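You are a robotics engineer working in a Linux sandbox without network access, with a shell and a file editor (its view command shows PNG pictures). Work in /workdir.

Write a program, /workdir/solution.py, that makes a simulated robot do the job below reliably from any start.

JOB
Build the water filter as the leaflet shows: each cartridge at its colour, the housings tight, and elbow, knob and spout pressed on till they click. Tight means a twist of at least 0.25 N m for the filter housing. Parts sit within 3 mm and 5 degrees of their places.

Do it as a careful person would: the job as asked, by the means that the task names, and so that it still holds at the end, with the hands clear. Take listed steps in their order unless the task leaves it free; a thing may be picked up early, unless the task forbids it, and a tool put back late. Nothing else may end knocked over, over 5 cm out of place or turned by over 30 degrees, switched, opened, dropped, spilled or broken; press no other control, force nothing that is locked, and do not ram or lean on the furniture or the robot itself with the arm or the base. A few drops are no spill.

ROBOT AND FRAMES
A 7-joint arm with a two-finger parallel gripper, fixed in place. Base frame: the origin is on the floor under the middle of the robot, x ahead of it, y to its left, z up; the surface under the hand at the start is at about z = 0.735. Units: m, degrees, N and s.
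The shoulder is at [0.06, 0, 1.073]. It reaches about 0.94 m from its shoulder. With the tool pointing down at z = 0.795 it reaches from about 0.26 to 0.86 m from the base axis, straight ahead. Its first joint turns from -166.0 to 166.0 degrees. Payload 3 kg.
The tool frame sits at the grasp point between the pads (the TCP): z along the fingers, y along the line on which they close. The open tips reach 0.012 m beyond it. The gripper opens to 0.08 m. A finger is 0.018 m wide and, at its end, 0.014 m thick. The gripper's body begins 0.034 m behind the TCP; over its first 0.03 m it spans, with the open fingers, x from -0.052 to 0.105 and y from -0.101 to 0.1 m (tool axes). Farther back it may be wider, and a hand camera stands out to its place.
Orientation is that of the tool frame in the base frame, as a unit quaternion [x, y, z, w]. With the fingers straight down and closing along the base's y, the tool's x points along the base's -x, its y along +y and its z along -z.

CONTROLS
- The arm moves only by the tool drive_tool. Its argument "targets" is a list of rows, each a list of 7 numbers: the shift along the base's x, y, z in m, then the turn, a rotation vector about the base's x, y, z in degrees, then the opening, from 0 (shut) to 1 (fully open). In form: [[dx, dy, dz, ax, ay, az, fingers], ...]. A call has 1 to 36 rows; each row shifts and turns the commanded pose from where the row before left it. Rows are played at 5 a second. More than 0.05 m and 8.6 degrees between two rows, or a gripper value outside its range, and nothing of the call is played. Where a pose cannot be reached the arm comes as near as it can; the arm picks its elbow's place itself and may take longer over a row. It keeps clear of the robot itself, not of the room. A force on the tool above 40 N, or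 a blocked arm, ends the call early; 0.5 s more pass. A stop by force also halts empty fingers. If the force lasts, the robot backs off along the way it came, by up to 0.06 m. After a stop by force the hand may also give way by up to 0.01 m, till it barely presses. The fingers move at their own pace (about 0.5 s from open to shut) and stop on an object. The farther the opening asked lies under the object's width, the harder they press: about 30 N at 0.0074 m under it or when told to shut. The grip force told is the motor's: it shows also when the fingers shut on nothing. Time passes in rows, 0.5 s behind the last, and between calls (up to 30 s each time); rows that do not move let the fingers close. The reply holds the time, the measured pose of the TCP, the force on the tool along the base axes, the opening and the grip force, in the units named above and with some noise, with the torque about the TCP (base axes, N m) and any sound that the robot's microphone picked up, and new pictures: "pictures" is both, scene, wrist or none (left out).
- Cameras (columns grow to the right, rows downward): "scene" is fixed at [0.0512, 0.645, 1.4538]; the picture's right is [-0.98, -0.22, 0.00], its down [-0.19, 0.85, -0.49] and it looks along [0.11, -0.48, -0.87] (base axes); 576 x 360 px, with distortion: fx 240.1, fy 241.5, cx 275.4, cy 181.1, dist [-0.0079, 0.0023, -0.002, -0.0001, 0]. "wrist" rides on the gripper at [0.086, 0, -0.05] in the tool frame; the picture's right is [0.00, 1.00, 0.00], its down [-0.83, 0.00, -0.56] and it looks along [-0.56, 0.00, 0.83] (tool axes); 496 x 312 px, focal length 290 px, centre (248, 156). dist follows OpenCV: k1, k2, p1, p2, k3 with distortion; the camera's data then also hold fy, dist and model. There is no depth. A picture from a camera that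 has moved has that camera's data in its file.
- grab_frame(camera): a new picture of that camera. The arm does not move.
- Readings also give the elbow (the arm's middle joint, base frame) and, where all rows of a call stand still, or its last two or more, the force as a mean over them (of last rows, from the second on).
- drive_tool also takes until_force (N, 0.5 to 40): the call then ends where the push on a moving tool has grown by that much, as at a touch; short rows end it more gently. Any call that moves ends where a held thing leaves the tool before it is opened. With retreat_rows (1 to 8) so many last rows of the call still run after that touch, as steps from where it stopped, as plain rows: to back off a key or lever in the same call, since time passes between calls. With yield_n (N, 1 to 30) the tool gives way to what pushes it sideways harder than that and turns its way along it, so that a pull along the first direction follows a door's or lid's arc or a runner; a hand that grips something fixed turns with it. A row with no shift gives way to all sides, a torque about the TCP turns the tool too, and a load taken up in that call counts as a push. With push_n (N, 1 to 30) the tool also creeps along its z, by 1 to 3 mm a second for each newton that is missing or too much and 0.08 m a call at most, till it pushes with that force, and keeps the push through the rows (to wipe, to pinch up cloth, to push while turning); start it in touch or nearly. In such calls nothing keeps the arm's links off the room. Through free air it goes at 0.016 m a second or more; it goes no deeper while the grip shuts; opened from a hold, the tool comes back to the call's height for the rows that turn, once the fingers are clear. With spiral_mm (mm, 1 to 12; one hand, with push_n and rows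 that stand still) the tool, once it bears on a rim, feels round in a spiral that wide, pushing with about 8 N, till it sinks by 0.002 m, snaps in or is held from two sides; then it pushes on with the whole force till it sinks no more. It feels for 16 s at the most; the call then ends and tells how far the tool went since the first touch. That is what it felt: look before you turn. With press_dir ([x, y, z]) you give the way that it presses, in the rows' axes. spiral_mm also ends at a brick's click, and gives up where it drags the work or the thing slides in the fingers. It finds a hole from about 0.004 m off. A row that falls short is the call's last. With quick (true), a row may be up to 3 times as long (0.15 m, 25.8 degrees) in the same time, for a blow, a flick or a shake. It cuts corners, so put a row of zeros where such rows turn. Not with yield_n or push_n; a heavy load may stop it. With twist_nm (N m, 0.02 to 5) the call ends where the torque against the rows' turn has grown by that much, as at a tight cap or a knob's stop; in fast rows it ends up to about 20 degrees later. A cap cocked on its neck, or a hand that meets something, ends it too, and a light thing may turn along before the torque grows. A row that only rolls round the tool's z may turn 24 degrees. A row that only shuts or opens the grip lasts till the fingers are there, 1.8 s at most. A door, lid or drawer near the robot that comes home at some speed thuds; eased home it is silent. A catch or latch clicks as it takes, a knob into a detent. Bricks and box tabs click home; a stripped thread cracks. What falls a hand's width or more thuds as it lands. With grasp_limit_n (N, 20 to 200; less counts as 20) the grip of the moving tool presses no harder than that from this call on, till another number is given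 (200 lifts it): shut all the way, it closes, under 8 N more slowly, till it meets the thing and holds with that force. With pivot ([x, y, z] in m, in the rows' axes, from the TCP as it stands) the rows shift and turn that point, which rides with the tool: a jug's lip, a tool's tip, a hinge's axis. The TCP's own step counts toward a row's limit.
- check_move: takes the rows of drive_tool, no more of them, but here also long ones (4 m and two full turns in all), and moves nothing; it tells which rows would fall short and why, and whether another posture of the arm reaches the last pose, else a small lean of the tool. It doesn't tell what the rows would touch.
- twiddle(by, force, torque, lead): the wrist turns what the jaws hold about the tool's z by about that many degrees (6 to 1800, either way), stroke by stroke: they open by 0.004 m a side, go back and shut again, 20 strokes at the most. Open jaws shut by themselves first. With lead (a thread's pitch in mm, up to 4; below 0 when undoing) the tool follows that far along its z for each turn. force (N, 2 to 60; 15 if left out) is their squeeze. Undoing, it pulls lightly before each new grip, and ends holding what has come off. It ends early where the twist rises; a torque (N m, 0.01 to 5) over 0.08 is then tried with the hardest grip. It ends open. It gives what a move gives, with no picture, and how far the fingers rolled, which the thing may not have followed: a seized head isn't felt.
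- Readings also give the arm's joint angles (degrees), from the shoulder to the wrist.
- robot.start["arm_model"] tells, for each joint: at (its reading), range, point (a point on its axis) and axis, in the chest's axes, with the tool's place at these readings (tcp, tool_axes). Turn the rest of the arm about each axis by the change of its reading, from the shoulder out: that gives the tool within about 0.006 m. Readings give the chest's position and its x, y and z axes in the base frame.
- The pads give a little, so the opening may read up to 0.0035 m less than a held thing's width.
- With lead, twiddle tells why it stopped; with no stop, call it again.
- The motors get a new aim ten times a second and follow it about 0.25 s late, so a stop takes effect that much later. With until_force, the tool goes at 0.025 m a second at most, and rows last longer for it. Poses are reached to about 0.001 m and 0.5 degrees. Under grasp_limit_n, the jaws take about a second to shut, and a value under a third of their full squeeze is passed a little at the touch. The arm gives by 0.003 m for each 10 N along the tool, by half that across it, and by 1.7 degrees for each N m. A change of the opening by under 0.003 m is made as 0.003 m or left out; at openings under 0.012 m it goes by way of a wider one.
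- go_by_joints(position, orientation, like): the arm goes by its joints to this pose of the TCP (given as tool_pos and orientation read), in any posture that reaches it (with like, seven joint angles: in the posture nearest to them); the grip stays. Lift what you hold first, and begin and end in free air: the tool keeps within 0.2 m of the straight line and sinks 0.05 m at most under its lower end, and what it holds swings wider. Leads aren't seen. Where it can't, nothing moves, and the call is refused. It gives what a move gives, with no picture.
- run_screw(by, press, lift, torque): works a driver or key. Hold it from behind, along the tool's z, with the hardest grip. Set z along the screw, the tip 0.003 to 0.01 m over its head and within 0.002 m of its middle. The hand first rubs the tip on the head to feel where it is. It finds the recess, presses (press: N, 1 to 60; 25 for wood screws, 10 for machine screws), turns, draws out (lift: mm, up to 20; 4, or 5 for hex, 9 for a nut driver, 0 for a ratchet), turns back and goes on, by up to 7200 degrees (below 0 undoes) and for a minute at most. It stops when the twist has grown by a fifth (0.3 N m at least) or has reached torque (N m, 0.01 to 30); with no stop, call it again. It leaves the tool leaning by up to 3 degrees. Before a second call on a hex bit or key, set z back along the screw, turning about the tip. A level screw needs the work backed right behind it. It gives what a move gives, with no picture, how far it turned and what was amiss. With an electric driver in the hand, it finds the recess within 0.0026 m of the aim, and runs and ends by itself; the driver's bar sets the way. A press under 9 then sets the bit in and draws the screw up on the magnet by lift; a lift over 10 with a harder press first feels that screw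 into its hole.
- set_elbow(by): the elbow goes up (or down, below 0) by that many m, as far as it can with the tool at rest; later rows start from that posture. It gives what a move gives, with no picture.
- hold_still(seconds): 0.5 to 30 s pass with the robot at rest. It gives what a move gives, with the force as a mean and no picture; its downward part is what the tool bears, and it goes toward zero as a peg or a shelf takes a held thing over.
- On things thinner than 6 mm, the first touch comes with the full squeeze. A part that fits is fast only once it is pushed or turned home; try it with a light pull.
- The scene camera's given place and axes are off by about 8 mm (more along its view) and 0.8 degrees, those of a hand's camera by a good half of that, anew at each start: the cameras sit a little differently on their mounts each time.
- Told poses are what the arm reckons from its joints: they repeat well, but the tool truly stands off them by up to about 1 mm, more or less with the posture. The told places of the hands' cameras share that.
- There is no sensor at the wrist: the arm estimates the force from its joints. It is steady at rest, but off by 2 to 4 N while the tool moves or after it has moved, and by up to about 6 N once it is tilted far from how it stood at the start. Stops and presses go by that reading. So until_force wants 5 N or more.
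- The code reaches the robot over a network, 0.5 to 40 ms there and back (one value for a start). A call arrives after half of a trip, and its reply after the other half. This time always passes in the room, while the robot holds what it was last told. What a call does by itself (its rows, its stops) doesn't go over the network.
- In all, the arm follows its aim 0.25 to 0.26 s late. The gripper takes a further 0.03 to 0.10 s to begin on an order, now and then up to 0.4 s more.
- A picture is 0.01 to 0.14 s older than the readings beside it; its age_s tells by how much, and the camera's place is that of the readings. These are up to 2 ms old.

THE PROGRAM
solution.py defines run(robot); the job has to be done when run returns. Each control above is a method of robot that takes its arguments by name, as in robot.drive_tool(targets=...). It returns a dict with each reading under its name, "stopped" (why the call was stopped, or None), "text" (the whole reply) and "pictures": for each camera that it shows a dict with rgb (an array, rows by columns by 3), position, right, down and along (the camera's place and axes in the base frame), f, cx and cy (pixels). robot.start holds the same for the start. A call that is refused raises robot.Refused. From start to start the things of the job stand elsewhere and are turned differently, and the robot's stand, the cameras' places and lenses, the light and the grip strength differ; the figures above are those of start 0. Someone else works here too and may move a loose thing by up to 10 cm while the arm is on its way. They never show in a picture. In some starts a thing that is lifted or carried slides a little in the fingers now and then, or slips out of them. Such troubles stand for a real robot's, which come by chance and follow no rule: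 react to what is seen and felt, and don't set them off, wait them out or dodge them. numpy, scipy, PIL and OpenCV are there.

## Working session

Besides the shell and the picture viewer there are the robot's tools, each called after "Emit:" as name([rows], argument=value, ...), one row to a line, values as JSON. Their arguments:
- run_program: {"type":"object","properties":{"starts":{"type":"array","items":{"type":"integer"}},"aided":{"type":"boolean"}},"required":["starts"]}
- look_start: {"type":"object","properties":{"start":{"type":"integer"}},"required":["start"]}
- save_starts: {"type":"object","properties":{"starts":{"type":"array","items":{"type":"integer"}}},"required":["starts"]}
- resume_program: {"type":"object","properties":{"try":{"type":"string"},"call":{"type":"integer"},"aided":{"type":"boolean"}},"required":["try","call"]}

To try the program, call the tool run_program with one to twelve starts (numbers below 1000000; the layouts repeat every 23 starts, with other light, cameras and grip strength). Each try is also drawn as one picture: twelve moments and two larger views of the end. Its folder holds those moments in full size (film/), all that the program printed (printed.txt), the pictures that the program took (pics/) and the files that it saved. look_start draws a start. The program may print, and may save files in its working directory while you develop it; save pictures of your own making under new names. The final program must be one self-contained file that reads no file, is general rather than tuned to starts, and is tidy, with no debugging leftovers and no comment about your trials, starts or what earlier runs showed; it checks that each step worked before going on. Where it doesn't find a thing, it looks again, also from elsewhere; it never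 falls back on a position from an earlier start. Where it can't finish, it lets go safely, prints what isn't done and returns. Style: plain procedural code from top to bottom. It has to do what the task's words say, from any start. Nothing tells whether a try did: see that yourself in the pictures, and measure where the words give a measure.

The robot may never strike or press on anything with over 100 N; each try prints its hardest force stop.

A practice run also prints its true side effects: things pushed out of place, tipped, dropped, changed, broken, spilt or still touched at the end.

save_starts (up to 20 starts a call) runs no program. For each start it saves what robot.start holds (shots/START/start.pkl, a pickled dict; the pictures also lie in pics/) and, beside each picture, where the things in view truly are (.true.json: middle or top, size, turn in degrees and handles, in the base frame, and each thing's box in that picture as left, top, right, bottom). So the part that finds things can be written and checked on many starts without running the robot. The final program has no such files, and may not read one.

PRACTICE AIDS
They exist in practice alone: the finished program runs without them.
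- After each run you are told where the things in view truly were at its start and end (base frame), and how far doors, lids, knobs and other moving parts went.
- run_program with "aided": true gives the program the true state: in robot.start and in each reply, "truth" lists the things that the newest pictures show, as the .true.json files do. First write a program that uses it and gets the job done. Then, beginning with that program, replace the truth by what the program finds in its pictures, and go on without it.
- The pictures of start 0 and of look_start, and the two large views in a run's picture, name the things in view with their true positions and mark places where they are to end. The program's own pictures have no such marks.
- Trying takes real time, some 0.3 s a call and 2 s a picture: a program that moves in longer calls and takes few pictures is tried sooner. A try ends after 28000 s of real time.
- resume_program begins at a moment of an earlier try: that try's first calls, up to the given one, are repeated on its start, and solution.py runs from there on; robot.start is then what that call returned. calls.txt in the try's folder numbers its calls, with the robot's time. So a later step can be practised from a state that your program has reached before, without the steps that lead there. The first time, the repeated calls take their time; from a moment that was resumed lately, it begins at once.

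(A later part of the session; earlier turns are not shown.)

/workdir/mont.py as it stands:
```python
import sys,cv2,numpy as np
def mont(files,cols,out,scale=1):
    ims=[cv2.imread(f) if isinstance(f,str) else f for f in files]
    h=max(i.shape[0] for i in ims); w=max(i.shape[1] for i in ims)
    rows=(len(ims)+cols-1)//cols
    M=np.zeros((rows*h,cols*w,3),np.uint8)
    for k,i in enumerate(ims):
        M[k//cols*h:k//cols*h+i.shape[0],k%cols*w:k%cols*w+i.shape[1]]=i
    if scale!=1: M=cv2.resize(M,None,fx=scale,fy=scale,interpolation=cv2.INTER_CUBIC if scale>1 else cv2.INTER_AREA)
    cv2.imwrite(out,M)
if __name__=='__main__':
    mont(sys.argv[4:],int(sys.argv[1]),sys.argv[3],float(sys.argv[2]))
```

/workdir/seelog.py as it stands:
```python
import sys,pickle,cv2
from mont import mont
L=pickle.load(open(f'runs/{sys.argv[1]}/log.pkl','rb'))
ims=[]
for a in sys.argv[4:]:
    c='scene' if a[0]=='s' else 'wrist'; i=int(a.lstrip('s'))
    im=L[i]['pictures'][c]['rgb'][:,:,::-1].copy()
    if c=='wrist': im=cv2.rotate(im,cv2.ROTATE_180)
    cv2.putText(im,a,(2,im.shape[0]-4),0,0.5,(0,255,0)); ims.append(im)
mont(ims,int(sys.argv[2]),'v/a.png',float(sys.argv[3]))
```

View /workdir/v/a.png

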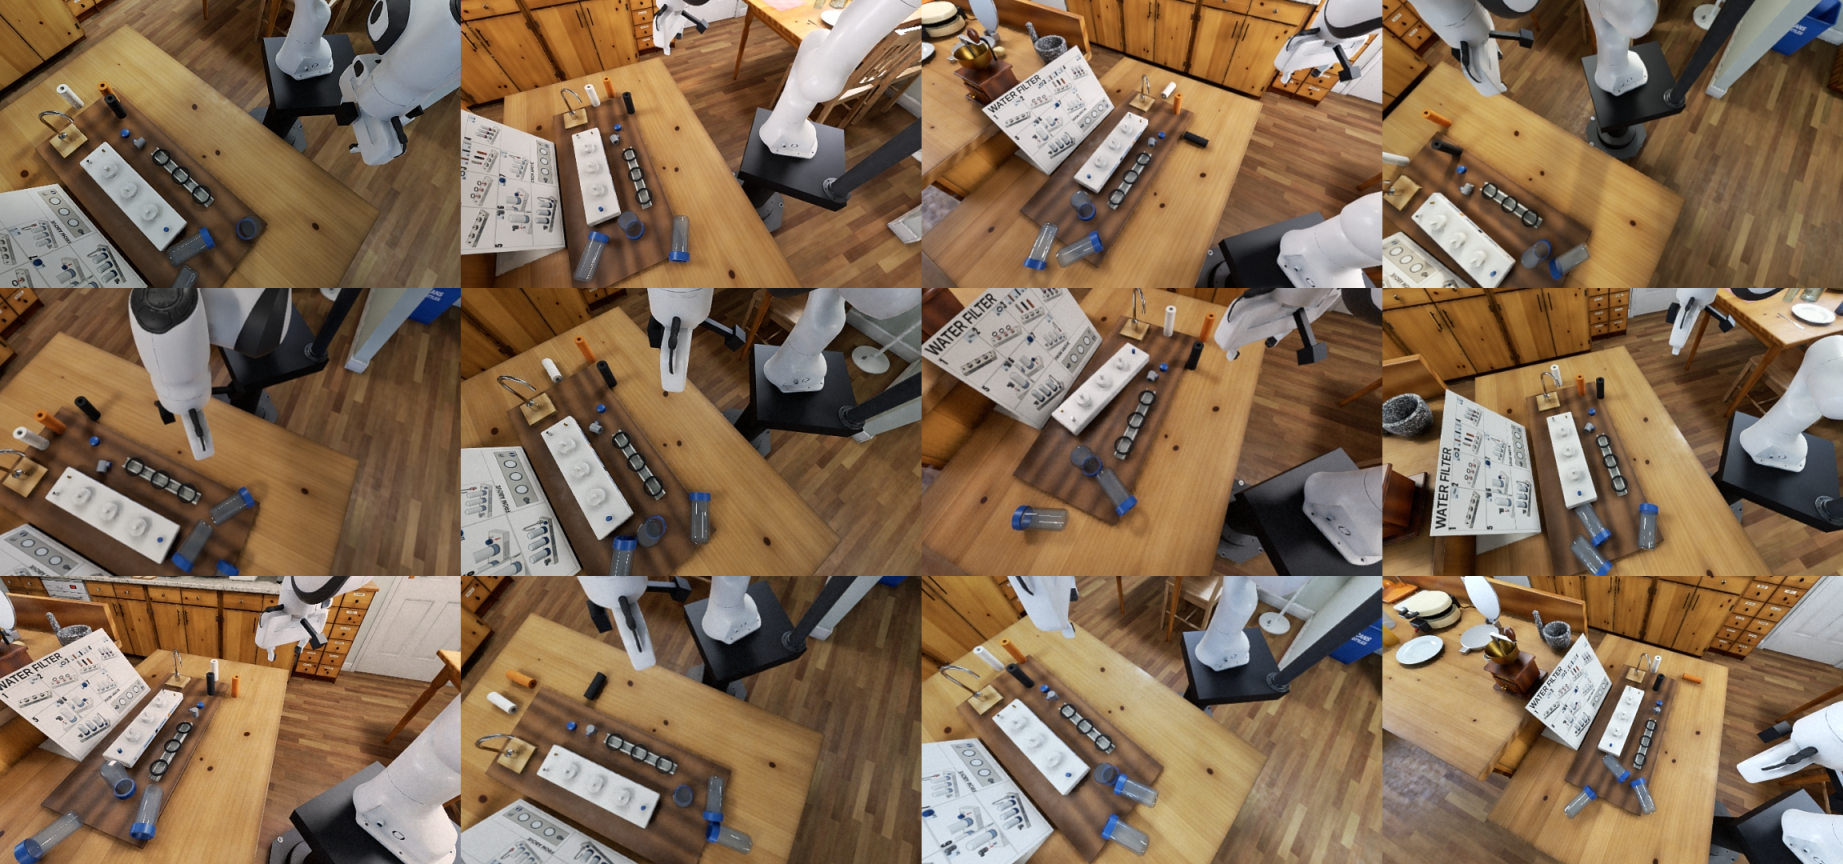

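```bash
cd /workdir; cat > src/10_frames.py <<'E'
"""Builds the water filter: seals, cartridges, housings, elbow, knob and spout, in that order.

Lengths are in millimetres and angles in degrees. A pose is a 4 x 4 matrix in the robot's base
frame; a part's own frame sits in the middle of its foot, with z along its axis.
"""
import cv2
import numpy as np
from scipy.ndimage import map_coordinates
from scipy.optimize import least_squares
from scipy.spatial.transform import Rotation

# ---------------------------------------------------------------------------- poses

UP = np.array([0.0, 0.0, 1.0])
DOWN = np.diag([-1.0, 1.0, -1.0, 1.0])


def unit(v):
    return v / (np.linalg.norm(v, axis=-1, keepdims=True) + 1e-12)


def wrap(angle):
    return (angle + 180) % 360 - 180


def shift(x=0.0, y=0.0, z=0.0):
    offset = np.stack(np.broadcast_arrays(x, y, z), -1)
    pose = np.tile(np.eye(4), offset.shape[:-1] + (1, 1))
    pose[..., :3, 3] = offset
    return pose


def turn(x=0.0, y=0.0, z=0.0):
    vector = np.stack(np.broadcast_arrays(x, y, z), -1).astype(float)
    pose = np.tile(np.eye(4), vector.shape[:-1] + (1, 1))
    matrices = Rotation.from_rotvec(vector.reshape(-1, 3), degrees=True).as_matrix()
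    pose[..., :3, :3] = matrices.reshape(vector.shape[:-1] + (3, 3))
    return pose


def inverse(pose):
    return np.linalg.inv(pose)


def carry(pose, points):
    """Points given in the frame of a pose (or of many poses), in the frame outside it."""
    points = np.asarray(points, float)
    if points.ndim == 1:
        return pose[..., :3, :3] @ points + pose[..., :3, 3]
    return points @ np.swapaxes(pose[..., :3, :3], -1, -2) + pose[..., None, :3, 3]


def heading(vector):
    return np.degrees(np.arctan2(vector[..., 1], vector[..., 0]))


def angle_between(a, b):
    return np.degrees(np.arccos(np.clip(np.sum(unit(a) * unit(b), -1), -1, 1)))


def step_between(a, b):
    """Shift and rotation vector, along the base's axes, that lead from one pose to another."""
    rotation = Rotation.from_matrix(b[:3, :3] @ a[:3, :3].T)
    return b[:3, 3] - a[:3, 3], rotation.as_rotvec(degrees=True)


def grid(*axes):
    return [values.ravel() for values in np.meshgrid(*axes, indexing='ij')]


E
cat > src/30_arm.py <<'E'
# ---------------------------------------------------------------------------- the arm

SHOULDER = np.array([60.0, 0.0, 1073.0])
UPPER_ARM, FOREARM, WRIST_OFFSET, TOOL_LENGTH = 326.6, 392.8, 88.0, 207.0
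CAMERA_PLACE = np.array([86.0, 0.0, -50.0])
CAMERA_PITCH = 55.75


def posture(tools):
    """Wrist, elbow, spare reach and the three wrist angles of the arm with its elbow up."""
    along = tools[..., :3, 2]
    flange = tools[..., :3, 3] - TOOL_LENGTH * along
    wrist = flange
    for _ in range(5):
        line = wrist - SHOULDER
        length = np.linalg.norm(line, axis=-1, keepdims=True)
        line = line / length
        above = unit(UP - line[..., 2:] * line)
        dip = np.arccos(np.clip((length ** 2 + FOREARM ** 2 - UPPER_ARM ** 2) / (2 * length * FOREARM), -1, 1))
        elbow = wrist - FOREARM * (np.cos(dip) * line - np.sin(dip) * above)
        dip = np.maximum(dip, 0.1) + np.radians(12.1)
        forward = np.cos(dip) * line - np.sin(dip) * above
        side = unit(forward - np.sum(forward * along, -1, keepdims=True) * along)
        wrist = flange - WRIST_OFFSET * side
    under = -np.sin(dip) * line - np.cos(dip) * above
    roll = np.degrees(np.arctan2(np.sum(tools[..., :3, 1] * side, -1), -np.sum(tools[..., :3, 0] * side, -1)))
    return {'wrist': wrist, 'elbow': elbow,
            'spare': UPPER_ARM + FOREARM - np.linalg.norm(wrist - SHOULDER, axis=-1),
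            'swing': angle_between(along - np.sum(along * forward, -1, keepdims=True) * forward, under),
            'bend': angle_between(forward, along),
            'roll': wrap(roll + 45) - 45}


def strain(tools):
    """Zero for an easy posture, rising to one at the limits of the arm and above one beyond them."""
    arm = posture(tools)
    limits = [(45 - arm['spare']) / 40, (arm['spare'] - 340) / 50, (arm['swing'] - 60) / 45,
              (45 - arm['bend']) / 27, (arm['bend'] - 125) / 25, (np.abs(arm['roll'] + 45) - 100) / 50]
    return np.maximum(np.max(limits, 0), 0)


def polar(tool):
    """A tool pose as bearing, radius, height, yaw and the two parts of its tilt."""
    offset = tool[:3, 3] - SHOULDER
    bearing = heading(offset)
    local = turn(z=-bearing) @ tool @ DOWN
    tilt = unit(np.cross(UP, local[:3, 2])) * angle_between(UP, local[:3, 2])
    yaw = heading((turn(*-tilt) @ local)[:3, 0])
    roll = posture(tool)['roll']
    return np.array([bearing, np.hypot(*offset[:2]), tool[2, 3], wrap(yaw + roll) - roll, tilt[0], tilt[1]])


def from_polar(values):
    bearing, radius, height, yaw, tilt_x, tilt_y = np.asarray(values).T
    return shift(SHOULDER[0]) @ turn(z=bearing) @ shift(radius, 0, height) @ turn(tilt_x, tilt_y) @ turn(z=yaw) @ DOWN


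def box_points(xs, ys, zs):
    """Points on the faces of a box, given the values to sample along each axis."""
    points = np.stack(grid(xs, ys, zs), 1)
    return points[((points == points.min(0)) | (points == points.max(0))).any(1)]


def finger_points(opening):
    outline = [(0, 12), (7, 12), (14, 12), (0, 3), (15, 3), (0, -8), (17, -8), (21, -20), (27, -33)]
    return np.array([(x, side * (opening / 2 + y), z) for x in (-9, 0, 9) for side in (-1, 1) for y, z in outline])


def body_points():
    across = np.linspace(-100, 100, 17)
    palm = [(x, y, z) for x, z in ((0, -34), (11, -34), (-11, -34), (22, -35), (-22, -35), (32, -46), (-32, -46))
            for y in across]
    shell = box_points((-32, 0, 32), across[::2], (-64, -85, -105))
    plug = box_points((-52, -42), (-30, -15, 0, 15, 30), (-45, -62, -80, -100))
    camera = [(x, y, z) for x, z in ((45, -56), (58, -60), (72, -62), (86, -57), (99, -50), (104, -58), (110, -66),
                                     (100, -80), (88, -95)) for y in (-22, -11, 0, 11, 22)]
    angle, depth = grid(np.radians(np.arange(0, 360, 30)), (-125, -150, -180, -215, -250))
    flange = np.stack([58 * np.cos(angle), 58 * np.sin(angle), depth], 1)
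    return np.vstack([palm, shell, plug, camera, flange])


BODY_POINTS = body_points()


def gaps(points, solids):
    """Distance from each point to the nearest solid, negative inside one."""
    flat = points.reshape(-1, 3).astype(np.float32)
    nearest = np.full(len(flat), 1000.0, np.float32)
    for pose, half in solids:
        local = np.abs((flat - pose[:3, 3].astype(np.float32)) @ pose[:3, :3].astype(np.float32))
        if len(half) == 2:
            out = [np.hypot(local[:, 0], local[:, 1]) - half[0], local[:, 2] - half[1]]
        else:
            out = [local[:, k] - half[k] for k in range(3)]
        distance = np.sqrt(sum(np.maximum(v, 0) ** 2 for v in out)) + np.minimum(np.maximum.reduce(out), 0)
        np.minimum(nearest, distance, out=nearest, casting='unsafe')
    return nearest.reshape(points.shape[:-1])


def clearance(tools, solids, points):
    """For each tool pose, the least gap that the given points of the hand and the arm leave to the solids."""
    arm = posture(tools)
    links = arm['wrist'][:, None] + np.linspace(0, 1, 6)[:, None] * (arm['elbow'] - arm['wrist'])[:, None]
    middle = tools[:, :3, 3].mean(0)
    spread = np.linalg.norm(tools[:, :3, 3] - middle, axis=1).max() + 320
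    near = [solid for solid in solids if gaps(middle, [solid]) < spread]
    return np.minimum(gaps(carry(tools, points), near).min(1), gaps(links, solids).min(1) - 75)


E
cat > src/40_motion.py <<'E'
# ---------------------------------------------------------------------------- moving


def tool_pose(job):
    pose = shift(*(1000 * np.array(job['reply']['tool_pos'])))
    pose[:3, :3] = Rotation.from_quat(job['reply']['orientation']).as_matrix()
    return pose


def drive(job, steps, **options):
    """Plays steps of (shift, turn) with the present opening; tells why the arm stopped early, if it did."""
    rows = [[*map(float, np.divide(move, 1000)), *map(float, rotation), job['opening'] / 80] for move, rotation in steps]
    for first in range(0, len(rows), 36):
        job['reply'] = job['robot'].drive_tool(targets=rows[first:first + 36], **options)
        job['sounds'] += str(job['reply'].get('heard') or '')
        if job['reply']['stopped']:
            break
    return job['reply']['stopped']


def pause(job, rows=2):
    return drive(job, [(np.zeros(3), np.zeros(3))] * rows)


def set_opening(job, opening):
    """Moves the fingers and tells how far apart they have come to rest."""
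    job['opening'] = float(np.clip(opening, 0, 80))
    pause(job, 1)
    return 1000 * job['reply']['gripper_width']


def move_straight(job, goal, pace=30.0, **options):
    move, rotation = step_between(tool_pose(job), goal)
    count = int(max(np.ceil(np.linalg.norm(move) / pace), np.ceil(np.linalg.norm(rotation) / 7), 1))
    return drive(job, [(move / count, rotation / count)] * count, **options)


def settle(job, goal):
    """Takes out what is left between the tool and a pose that it has nearly reached."""
    for _ in range(3):
        move, rotation = step_between(tool_pose(job), goal)
        if np.linalg.norm(move) < 0.3 and np.linalg.norm(rotation) < 0.25:
            break
        if move_straight(job, goal):
            break
    move, rotation = step_between(tool_pose(job), goal)
    return np.linalg.norm(move) < 1.5 and np.linalg.norm(rotation) < 1.5


def route(start, goal, height):
    """Tool poses that rise to a height, swing over and come down, drawn in where the arm is too short."""
    corners = np.array([polar(start), polar(start), polar(goal), polar(goal)])
    corners[1:3, 2] = np.maximum(corners[1:3, 2], height)
    lengths = np.abs(np.diff(corners, axis=0) / [np.degrees(1 / corners[:, 1].max()), 1, 1, 0.3, 0.25, 0.25]).max(1)
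    marks = np.r_[0, np.cumsum(lengths + 1e-6)]
    samples = np.linspace(0, marks[-1], int(marks[-1] / 5) + 2)
    values = np.stack([np.interp(samples, marks, column) for column in corners.T], 1)
    for _ in range(4):
        values[1:-1, 1] -= np.maximum(4 - posture(from_polar(values[1:-1]))['spare'], 0) if len(values) > 2 else 0
    return from_polar(values)


def steps_along(path, pace):
    """Cuts a path into rows that start and end gently."""
    moves = np.linalg.norm(np.diff(path[:, :3, 3], axis=0), axis=1)
    turns = Rotation.from_matrix(path[1:, :3, :3] @ path[:-1, :3, :3].transpose(0, 2, 1)).magnitude()
    marks = np.r_[0, np.cumsum(np.maximum(moves / pace, np.degrees(turns) / 6) + 1e-9)]
    sizes = np.r_[0.5, np.ones(int(marks[-1])), 0.5]
    picks = np.searchsorted(marks, np.cumsum(sizes)[:-1] / sizes.sum() * marks[-1])
    poses = path[np.r_[0, picks, len(path) - 1]]
    return [step_between(a, b) for a, b in zip(poses, poses[1:])]


def travel(job, goal):
    """Takes the tool and what it holds to a pose in free air, over everything in between."""
    solids = obstacles(job)
    points = np.vstack([BODY_POINTS, finger_points(job['opening']), held_points(job)])
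    for _ in range(3):
        start = tool_pose(job)
        wanted = min(22, clearance(np.array([start, goal]), solids, points).min() - 2)
        options = []
        for height in (0, *range(820, 1200, 30)):
            path = route(start, goal, height)
            options.append((clearance(path[::2], solids, points).min(), path))
            if options[-1][0] >= wanted:
                break
        room, path = max(options, key=lambda option: option[0])
        if room < min(wanted, 3):
            return False
        stopped = drive(job, steps_along(path, 28 if job['held'] else 38))
        if lost_hold(job):
            return False
        if not stopped and np.linalg.norm(tool_pose(job)[:3, 3] - goal[:3, 3]) < 10:
            return settle(job, goal)
    return False


E
cat > src/dev.py <<'E'
# ---- development hook
import pickle as _pickle, traceback as _tb, time as _time
_run = run
np.set_printoptions(precision=2, suppress=True, linewidth=200)
class _Spy:
    def __init__(s, robot):
        s._r = robot; s.start = robot.start; s.Refused = robot.Refused; s.log = []; s.n = 0; s.truth = {}; s.last = robot.start
    def __getattr__(s, name):
        def call(**kw):
            r = getattr(s._r, name)(**kw); s.n += 1
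            if 'tool_pos' in r: s.last = r
            if r.get('stopped') and 'until_force' not in kw and 'twist_nm' not in kw: print(f'   [call {s.n} {name} stopped: {r["stopped"][:200]}]', s.last['tool_pos'], s.last['joint angles'])
            if r.get('heard'): print(f'   [call {s.n} heard {r["heard"]}]')
            if r.get('pictures'):
                s.log.append(dict(call=s.n, t=s.last['t'], tool_pos=s.last['tool_pos'], orientation=s.last['orientation'], joints=s.last['joint angles'], width=s.last['gripper_width'], pictures=r['pictures'], truth=r.get('truth', [])))
            return r
        return call
def run(robot):
    global SPY
    SPY = _Spy(robot); t0 = _time.process_time()
    try: _run(SPY)
    except Exception: print(_tb.format_exc())
    print('cpu', round(_time.process_time() - t0), 'calls', SPY.n, 'pictures', len(SPY.log), 't', SPY.last['t'])
    _pickle.dump(SPY.log, open('log.pkl', 'wb'))
E
cat > src/exp_survey.py <<'E'
def obstacles(job): return [(shift(700,0,735), (3000,3000,200))]
def held_points(job): return np.zeros((0,3))
def lost_hold(job): return False
def viewpoints(target, yaw, pitch, distance):
    bearing = heading(target - SHOULDER)
    tools = turn(z=bearing + yaw) @ turn(y=pitch - CAMERA_PITCH) @ DOWN
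    along = carry(tools, [-np.cos(np.radians(CAMERA_PITCH)), 0, np.sin(np.radians(CAMERA_PITCH))])
    tools[..., :3, 3] = target - np.asarray(distance)[..., None] * along - carry(tools, CAMERA_PLACE)
    return tools
def look(job, target, yaw, pitch, distance):
    Y,P,D = grid(np.arange(-90,181,15), np.arange(35,91,5), distance*np.array([.85,1,1.15,1.3]))
    tools = viewpoints(target,Y,P,D)
    ok = (strain(tools)<0.8)&(tools[:,2,3]>970)
    cost = np.abs(Y-yaw)/30+np.abs(P-pitch)/15+np.abs(D/distance-1)*3+1000*~ok
    k=np.argmin(cost); good=travel(job,tools[k])
    r=job['robot'].grab_frame(camera='wrist')
    a=posture(tool_pose(job))
    print(good,Y[k],P[k],D[k],job['reply']['joint angles'],'model',np.round([a['swing'],a['bend'],a['roll'],a['spare']]),a['elbow'].round(),job['reply']['elbow'])
    return r
def run(robot):
    job=dict(robot=robot,reply=robot.start,opening=80.,held=None,sounds='')
    T={t['name']:t for t in robot.start['truth']}
    for b in (-40,10,60):
        r=look(job,carry(shift(60)@turn(z=b),[680,0,735]),0,60,580)
        T.update({t['name']:t for t in r['truth']})
    t=T['filter base']; yaw=t['yaw']
    c=np.array(t['centre'])*1000
    if np.cos(np.radians(yaw+90-heading(c)))<0: yaw+=180
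    B=shift(c[0],c[1],747)@turn(z=yaw)
    for x,y,yaw,pitch,d in ((-330,-60,-45,60,400),(-330,-60,45,60,400),(-100,-80,90,70,380),(-60,-60,0,80,350),(0,-40,-60,55,330),(100,-80,-75,70,380),(340,-80,-45,60,400),(340,-80,45,60,400),(100,-60,30,45,380)):
        look(job,carry(B,[x,y,0]),yaw,pitch,d)
E
cat > build.sh <<'E'
#!/bin/bash
cd /workdir
case $1 in
 final) cat src/[0-9]*.py > solution.py;;
 dev) cat src/[0-9]*.py src/dev.py > solution.py;;
 *) cat "$@" src/dev.py > solution.py;;
esac
python3 -m py_compile solution.py
E
chmod +x build.sh; ./build.sh src/10_frames.py src/30_arm.py src/40_motion.py src/exp_survey.py
python3 - <<'E'
import solution as s, pickle, numpy as np
for k in (0,1,4,8):
    d=pickle.load(open(f'shots/{k}/start.pkl','rb')); T=s.tool_pose({'reply':d})
    print(d['joint angles'],d['elbow'],s.posture(T),s.polar(T),np.abs(s.from_polar(s.polar(T))-T).max())
E
```

```text
[23.1, -29.6, 1.5, 153.6, 0.8, 56.1, 23.9] [-0.0188, -0.0311, 1.3879] {'wrist': array([ 314.48,  116.89, 1242.17]), 'elbow': array([ -16.79,  -35.27, 1388.48]), 'spare': np.float64(392.2296397259968), 'swing': np.float64(0.12548834397497485), 'bend': np.float64(56.07978887538659), 'roll': np.float64(24.740408255801526)} [  24.63  367.86 1035.1   -24.63   -0.1     0.05] 9.990265069197146e-10
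[73.2, -15.0, 11.9, 145.9, 4.1, 49.0, 82.2] [0.043, 0.001, 1.399] {'wrist': array([  89.42,  341.65, 1208.79]), 'elbow': array([  59.96,   -0.43, 1399.6 ]), 'spare': np.float64(350.57841477633133), 'swing': np.float64(0.13865665266643495), 'bend': np.float64(48.96099155607507), 'roll': np.float64(85.21553734993068)} [  85.11  430.47 1001.6   -85.34    0.1     0.12] 5.00321637852269e-10
[57.3, -6.0, 0.1, 135.5, 0.0, 50.5, 57.4] [0.086, 0.041, 1.3958] {'wrist': array([ 274.31,  335.35, 1215.3 ]), 'elbow': array([  86.47,   41.42, 1395.88]), 'spare': np.float64(296.7442949069682), 'swing': np.float64(0.00012276243787098876), 'bend': np.float64(50.53055484300487), 'roll': np.float64(57.30389997623104)} [  57.42  485.98 1008.3   -57.3     0.      0.  ] 2.2737367544323206e-13
[-38.8, -13.7, -1.7, 144.5, -0.4, 49.2, -39.9] [0.062, -0.005, 1.3999] {'wrist': array([ 325.91, -226.9 , 1211.27]), 'elbow': array([  63.68,   -3.14, 1399.56]), 'spare': np.float64(343.4880954474666), 'swing': np.float64(0.09807664528443417), 'bend': np.float64(49.16811611998205), 'roll': np.float64(-40.30938730235766)} [ -40.45  437.88 1004.4    40.22    0.07   -0.09] 9.990909948312532e-10
```

```bash
cd /workdir; sed -i "s/(arm\['spare'\] - 340) \/ 50/(arm['spare'] - 370) \/ 60/" src/30_arm.py; ./build.sh src/10_frames.py src/30_arm.py src/40_motion.py src/exp_survey.py
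```

```text
(no output)
```

Emit:
run_program(starts=[14,3], aided=true)

```text
start 14: the program ran to its end; ended at 62 s after 60 calls; force stops 0; side effects: none; picture: runs/015_start14/film.png
truly, at the start (base frame, m): filter base middle [0.728, 0.342, 0.783], turned -45.0 degrees; housing seal middle [0.521, 0.358, 0.762], turned -45.0 degrees; sediment cartridge middle [0.956, -0.004, 0.784], turned -108.0 degrees; housing seal middle [0.583, 0.295, 0.762], turned -45.0 degrees; carbon cartridge middle [0.81, 0.098, 0.796], turned -59.0 degrees; housing seal middle [0.645, 0.233, 0.762], turned -45.0 degrees; mineral cartridge middle [0.858, -0.022, 0.796], turned -125.0 degrees; filter housing middle [0.458, 0.62, 0.769], turned 135.0 degrees; filter housing middle [0.498, 0.462, 0.808], turned -45.0 degrees; filter housing middle [0.421, 0.514, 0.773], turned 135.0 degrees; spout middle [0.919, 0.155, 0.845], turned -85.0 degrees; tap knob middle [0.742, 0.13, 0.756], turned -45.0 degrees; inlet elbow middle [0.707, 0.172, 0.763], turned -135.0 degrees; seal rest middle [0.583, 0.295, 0.753], turned -45.0 degrees; walnut pastry board middle [0.7, 0.313, 0.741], turned -45.0 degrees
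truly, at the end (base frame, m): filter base middle [0.728, 0.342, 0.783], turned -45.0 degrees; housing seal middle [0.521, 0.358, 0.762], turned -45.0 degrees; sediment cartridge middle [0.956, -0.004, 0.784], turned -108.0 degrees; housing seal middle [0.583, 0.295, 0.762], turned -45.0 degrees; carbon cartridge middle [0.81, 0.098, 0.796], turned -59.0 degrees; housing seal middle [0.645, 0.233, 0.762], turned -45.0 degrees; mineral cartridge middle [0.858, -0.022, 0.796], turned -125.0 degrees; filter housing middle [0.458, 0.62, 0.769], turned 135.0 degrees; filter housing middle [0.498, 0.462, 0.808], turned -45.0 degrees; filter housing middle [0.421, 0.514, 0.773], turned 135.0 degrees; spout middle [0.919, 0.155, 0.845], turned -85.0 degrees; tap knob middle [0.742, 0.13, 0.756], turned -45.0 degrees; inlet elbow middle [0.707, 0.172, 0.763], turned -135.0 degrees; seal rest middle [0.583, 0.295, 0.753], turned -45.0 degrees; walnut pastry board middle [0.7, 0.313, 0.741], turned -45.0 degrees; spout stand middle [0.954, 0.158, 0.762], turned -45.0 degrees
True 0 60 580.0 [-7.4, -15.6, -28.9, 116.1, -7.1, 82.0, 6.2] model [  0.  82.   0. 206.] [  65.   -4. 1400.] [0.0401, -0.0379, 1.397]
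True 0 60 580.0 [17.5, -13.4, -6.7, 116.1, -1.6, 81.7, 1.3] model [  0.  82.   0. 206.] [  67.    1. 1400.] [0.0691, -0.0069, 1.399]
True 0 60 580.0 [39.6, -14.4, 18.2, 116.6, 4.5, 81.1, -3.8] model [  0.  81.  -0. 208.] [  63.    5. 1400.] [0.0408, 0.018, 1.3989]
True -45 60 400.0 [39.9, 10.2, 22.3, 110.8, -1.0, 62.5, 53.8] model [  3.  63.  51. 183.] [ 125.  117. 1371.] [0.141, 0.108, 1.3699]
True 45 60 400.0 [25.1, 10.0, 22.3, 111.2, -7.8, 62.3, -48.0] model [  4.  62. -51. 185.] [ 152.   96. 1372.] [0.1639, 0.084, 1.3713]
True 90 70 380.0 [17.4, 20.0, 16.4, 98.3, -22.5, 64.0, -80.5] model [ 16.  63. -84. 136.] [ 215.   96. 1344.] [0.227, 0.0769, 1.3432]
True 0 80 350.0 [28.4, 46.9, 3.7, 54.2, -2.4, 103.6, 1.0] model [  0. 104.  -0.  20.] [ 308.  145. 1229.] [0.3102, 0.141, 1.229]
True -60 60 330.0 [34.8, 28.3, -4.2, 92.6, 6.8, 61.4, 61.5] model [  4.  61.  63. 114.] [ 250.  115. 1312.] [0.246, 0.1221, 1.3121]
True -75 70 380.0 [23.8, 32.1, -7.1, 78.0, 18.5, 74.8, 69.8] model [15. 74. 72. 71.] [ 285.   75. 1297.] [0.281, 0.0869, 1.297]
True -45 55 400.0 [17.5, 43.4, -10.9, 61.6, 6.9, 75.0, 49.9] model [ 1. 75. 53. 33.] [ 331.   52. 1248.] [0.3279, 0.0681, 1.247]
True 45 55 400.0 [-5.8, 43.1, 1.5, 61.2, -0.3, 75.1, -52.5] model [  1.  75. -53.  32.] [ 335.  -23. 1247.] [0.335, -0.0259, 1.2471]
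True 30 45 380.0 [2.2, 9.3, 6.2, 123.0, 9.3, 40.0, -46.8] model [ 11.  40. -48. 236.] [ 191.   19. 1372.] [0.1921, 0.0138, 1.3721]
cpu 0 calls 60 pictures 12 t 62.2

start 3: the program ran to its end; ended at 62 s after 60 calls; force stops 0; side effects: none; picture: runs/015_start3/film.png
truly, at the start (base frame, m): filter base middle [0.701, -0.117, 0.783], turned -91.0 degrees; housing seal middle [0.57, 0.044, 0.762], turned -91.0 degrees; sediment cartridge middle [0.634, -0.526, 0.784], turned 36.0 degrees; housing seal middle [0.568, -0.044, 0.762], turned -91.0 degrees; carbon cartridge middle [0.544, -0.366, 0.796], turned 71.0 degrees; housing seal middle [0.566, -0.132, 0.762], turned -91.0 degrees; mineral cartridge middle [0.535, -0.417, 0.796], turned 94.0 degrees; filter housing middle [0.782, 0.199, 0.774], turned 145.0 degrees; filter housing middle [0.698, 0.153, 0.774], turned 169.0 degrees; filter housing middle [0.548, 0.18, 0.774], turned -53.0 degrees; spout middle [0.698, -0.384, 0.845], turned -131.0 degrees; tap knob middle [0.587, -0.269, 0.756], turned 5.0 degrees; inlet elbow middle [0.564, -0.219, 0.763], turned 179.0 degrees; seal rest middle [0.568, -0.044, 0.753], turned -91.0 degrees; walnut pastry board middle [0.661, -0.116, 0.741], turned -91.0 degrees
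truly, at the end (base frame, m): filter base middle [0.701, -0.117, 0.783], turned -91.0 degrees; housing seal middle [0.57, 0.044, 0.762], turned -91.0 degrees; sediment cartridge middle [0.634, -0.526, 0.784], turned 36.0 degrees; housing seal middle [0.568, -0.044, 0.762], turned -91.0 degrees; carbon cartridge middle [0.544, -0.366, 0.796], turned 71.0 degrees; housing seal middle [0.566, -0.132, 0.762], turned -91.0 degrees; mineral cartridge middle [0.535, -0.417, 0.796], turned 94.0 degrees; filter housing middle [0.782, 0.199, 0.774], turned 145.0 degrees; filter housing middle [0.698, 0.153, 0.774], turned 169.0 degrees; filter housing middle [0.548, 0.18, 0.774], turned -53.0 degrees; spout middle [0.698, -0.384, 0.845], turned -131.0 degrees; tap knob middle [0.587, -0.269, 0.756], turned 5.0 degrees; inlet elbow middle [0.564, -0.219, 0.763], turned 179.0 degrees; seal rest middle [0.568, -0.044, 0.753], turned -91.0 degrees; walnut pastry board middle [0.661, -0.116, 0.741], turned -91.0 degrees; spout stand middle [0.725, -0.407, 0.762], turned -91.0 degrees
True 0 60 580.0 [-14.4, -14.7, -22.8, 116.3, -5.4, 81.6, 4.6] model [  0.  81.  -0. 207.] [  65.   -4. 1400.] [0.046, -0.0288, 1.3978]
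True 0 60 580.0 [8.4, -13.3, 1.6, 116.2, 0.1, 81.7, -0.2] model [  0.  82.   0. 206.] [  67.    1. 1400.] [0.0669, 0.003, 1.4]
True 0 60 580.0 [31.4, -15.2, 25.4, 116.5, 6.1, 81.3, -5.3] model [  0.  81.  -0. 208.] [  63.    5. 1400.] [0.0321, 0.025, 1.397]
True -45 60 400.0 [13.6, 3.5, 14.3, 118.9, 3.1, 60.4, 51.1] model [  4.  60.  51. 218.] [ 149.   47. 1384.] [0.1512, 0.043, 1.384]
True 45 60 400.0 [3.7, 3.5, 8.7, 119.0, -4.4, 60.4, -50.0] model [  4.  60. -50. 218.] [ 159.   21. 1383.] [0.1599, 0.019, 1.3829]
True 90 70 380.0 [-4.9, 4.8, 1.0, 118.7, -17.3, 56.8, -82.9] model [ 17.  57. -83. 218.] [ 168.   -7. 1381.] [0.1679, -0.008, 1.3808]
True 0 80 350.0 [-1.3, 24.1, -5.0, 91.6, 1.8, 88.5, -1.3] model [  0.  88.  -0. 111.] [ 263.  -19. 1328.] [0.2641, -0.0121, 1.3281]
True -60 60 330.0 [6.0, 11.8, -11.0, 117.9, 7.3, 52.3, 61.1] model [  5.  52.  63. 214.] [ 204.  -12. 1366.] [0.205, -0.0011, 1.366]
True -75 70 380.0 [-3.1, 10.9, -17.1, 110.3, 18.9, 64.0, 67.2] model [ 15.  63.  69. 182.] [ 190.  -45. 1369.] [0.1959, -0.0321, 1.368]
True -45 60 400.0 [-13.3, 20.4, -22.3, 97.3, 12.1, 67.0, 44.4] model [  4.  66.  49. 132.] [ 212.  -98. 1345.] [0.2289, -0.0722, 1.3428]
True 45 60 400.0 [-31.2, 20.1, -17.0, 96.9, 2.7, 66.7, -54.4] model [  3.  67. -50. 129.] [ 187. -131. 1344.] [0.204, -0.1152, 1.3429]
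True 30 45 380.0 [-21.6, -8.6, -10.9, 145.1, 9.0, 35.4, -49.0] model [ 12.  36. -51. 346.] [  90.  -19. 1398.] [0.0849, -0.027, 1.3981]
cpu 0 calls 60 pictures 12 t 62.0
```

```bash
cd /workdir; python3 - <<'E'
s=open('src/dev.py').read()
s=s.replace("""    SPY = _Spy(robot); t0 = _time.process_time()
    try: _run(SPY)
    except Exception: print(_tb.format_exc())
""","""    SPY = _Spy(robot); t0 = _time.process_time()
    import contextlib
    with open('out.txt', 'w') as f, contextlib.redirect_stdout(f):
        try: _run(SPY)
        except Exception: print('CRASH', _tb.format_exc())
    print(''.join(l[:200] for l in open('out.txt') if l.startswith(('CRASH', 'Not done', 'The water', '!!'))), end='')
""")
open('src/dev.py','w').write(s)
E
./build.sh src/10_frames.py src/30_arm.py src/40_motion.py src/exp_survey.py; python3 seelog.py 015_start14 4 1 0 1 2 3 4 5 6 7 8 9 10 11
```

```text
(no output)
```

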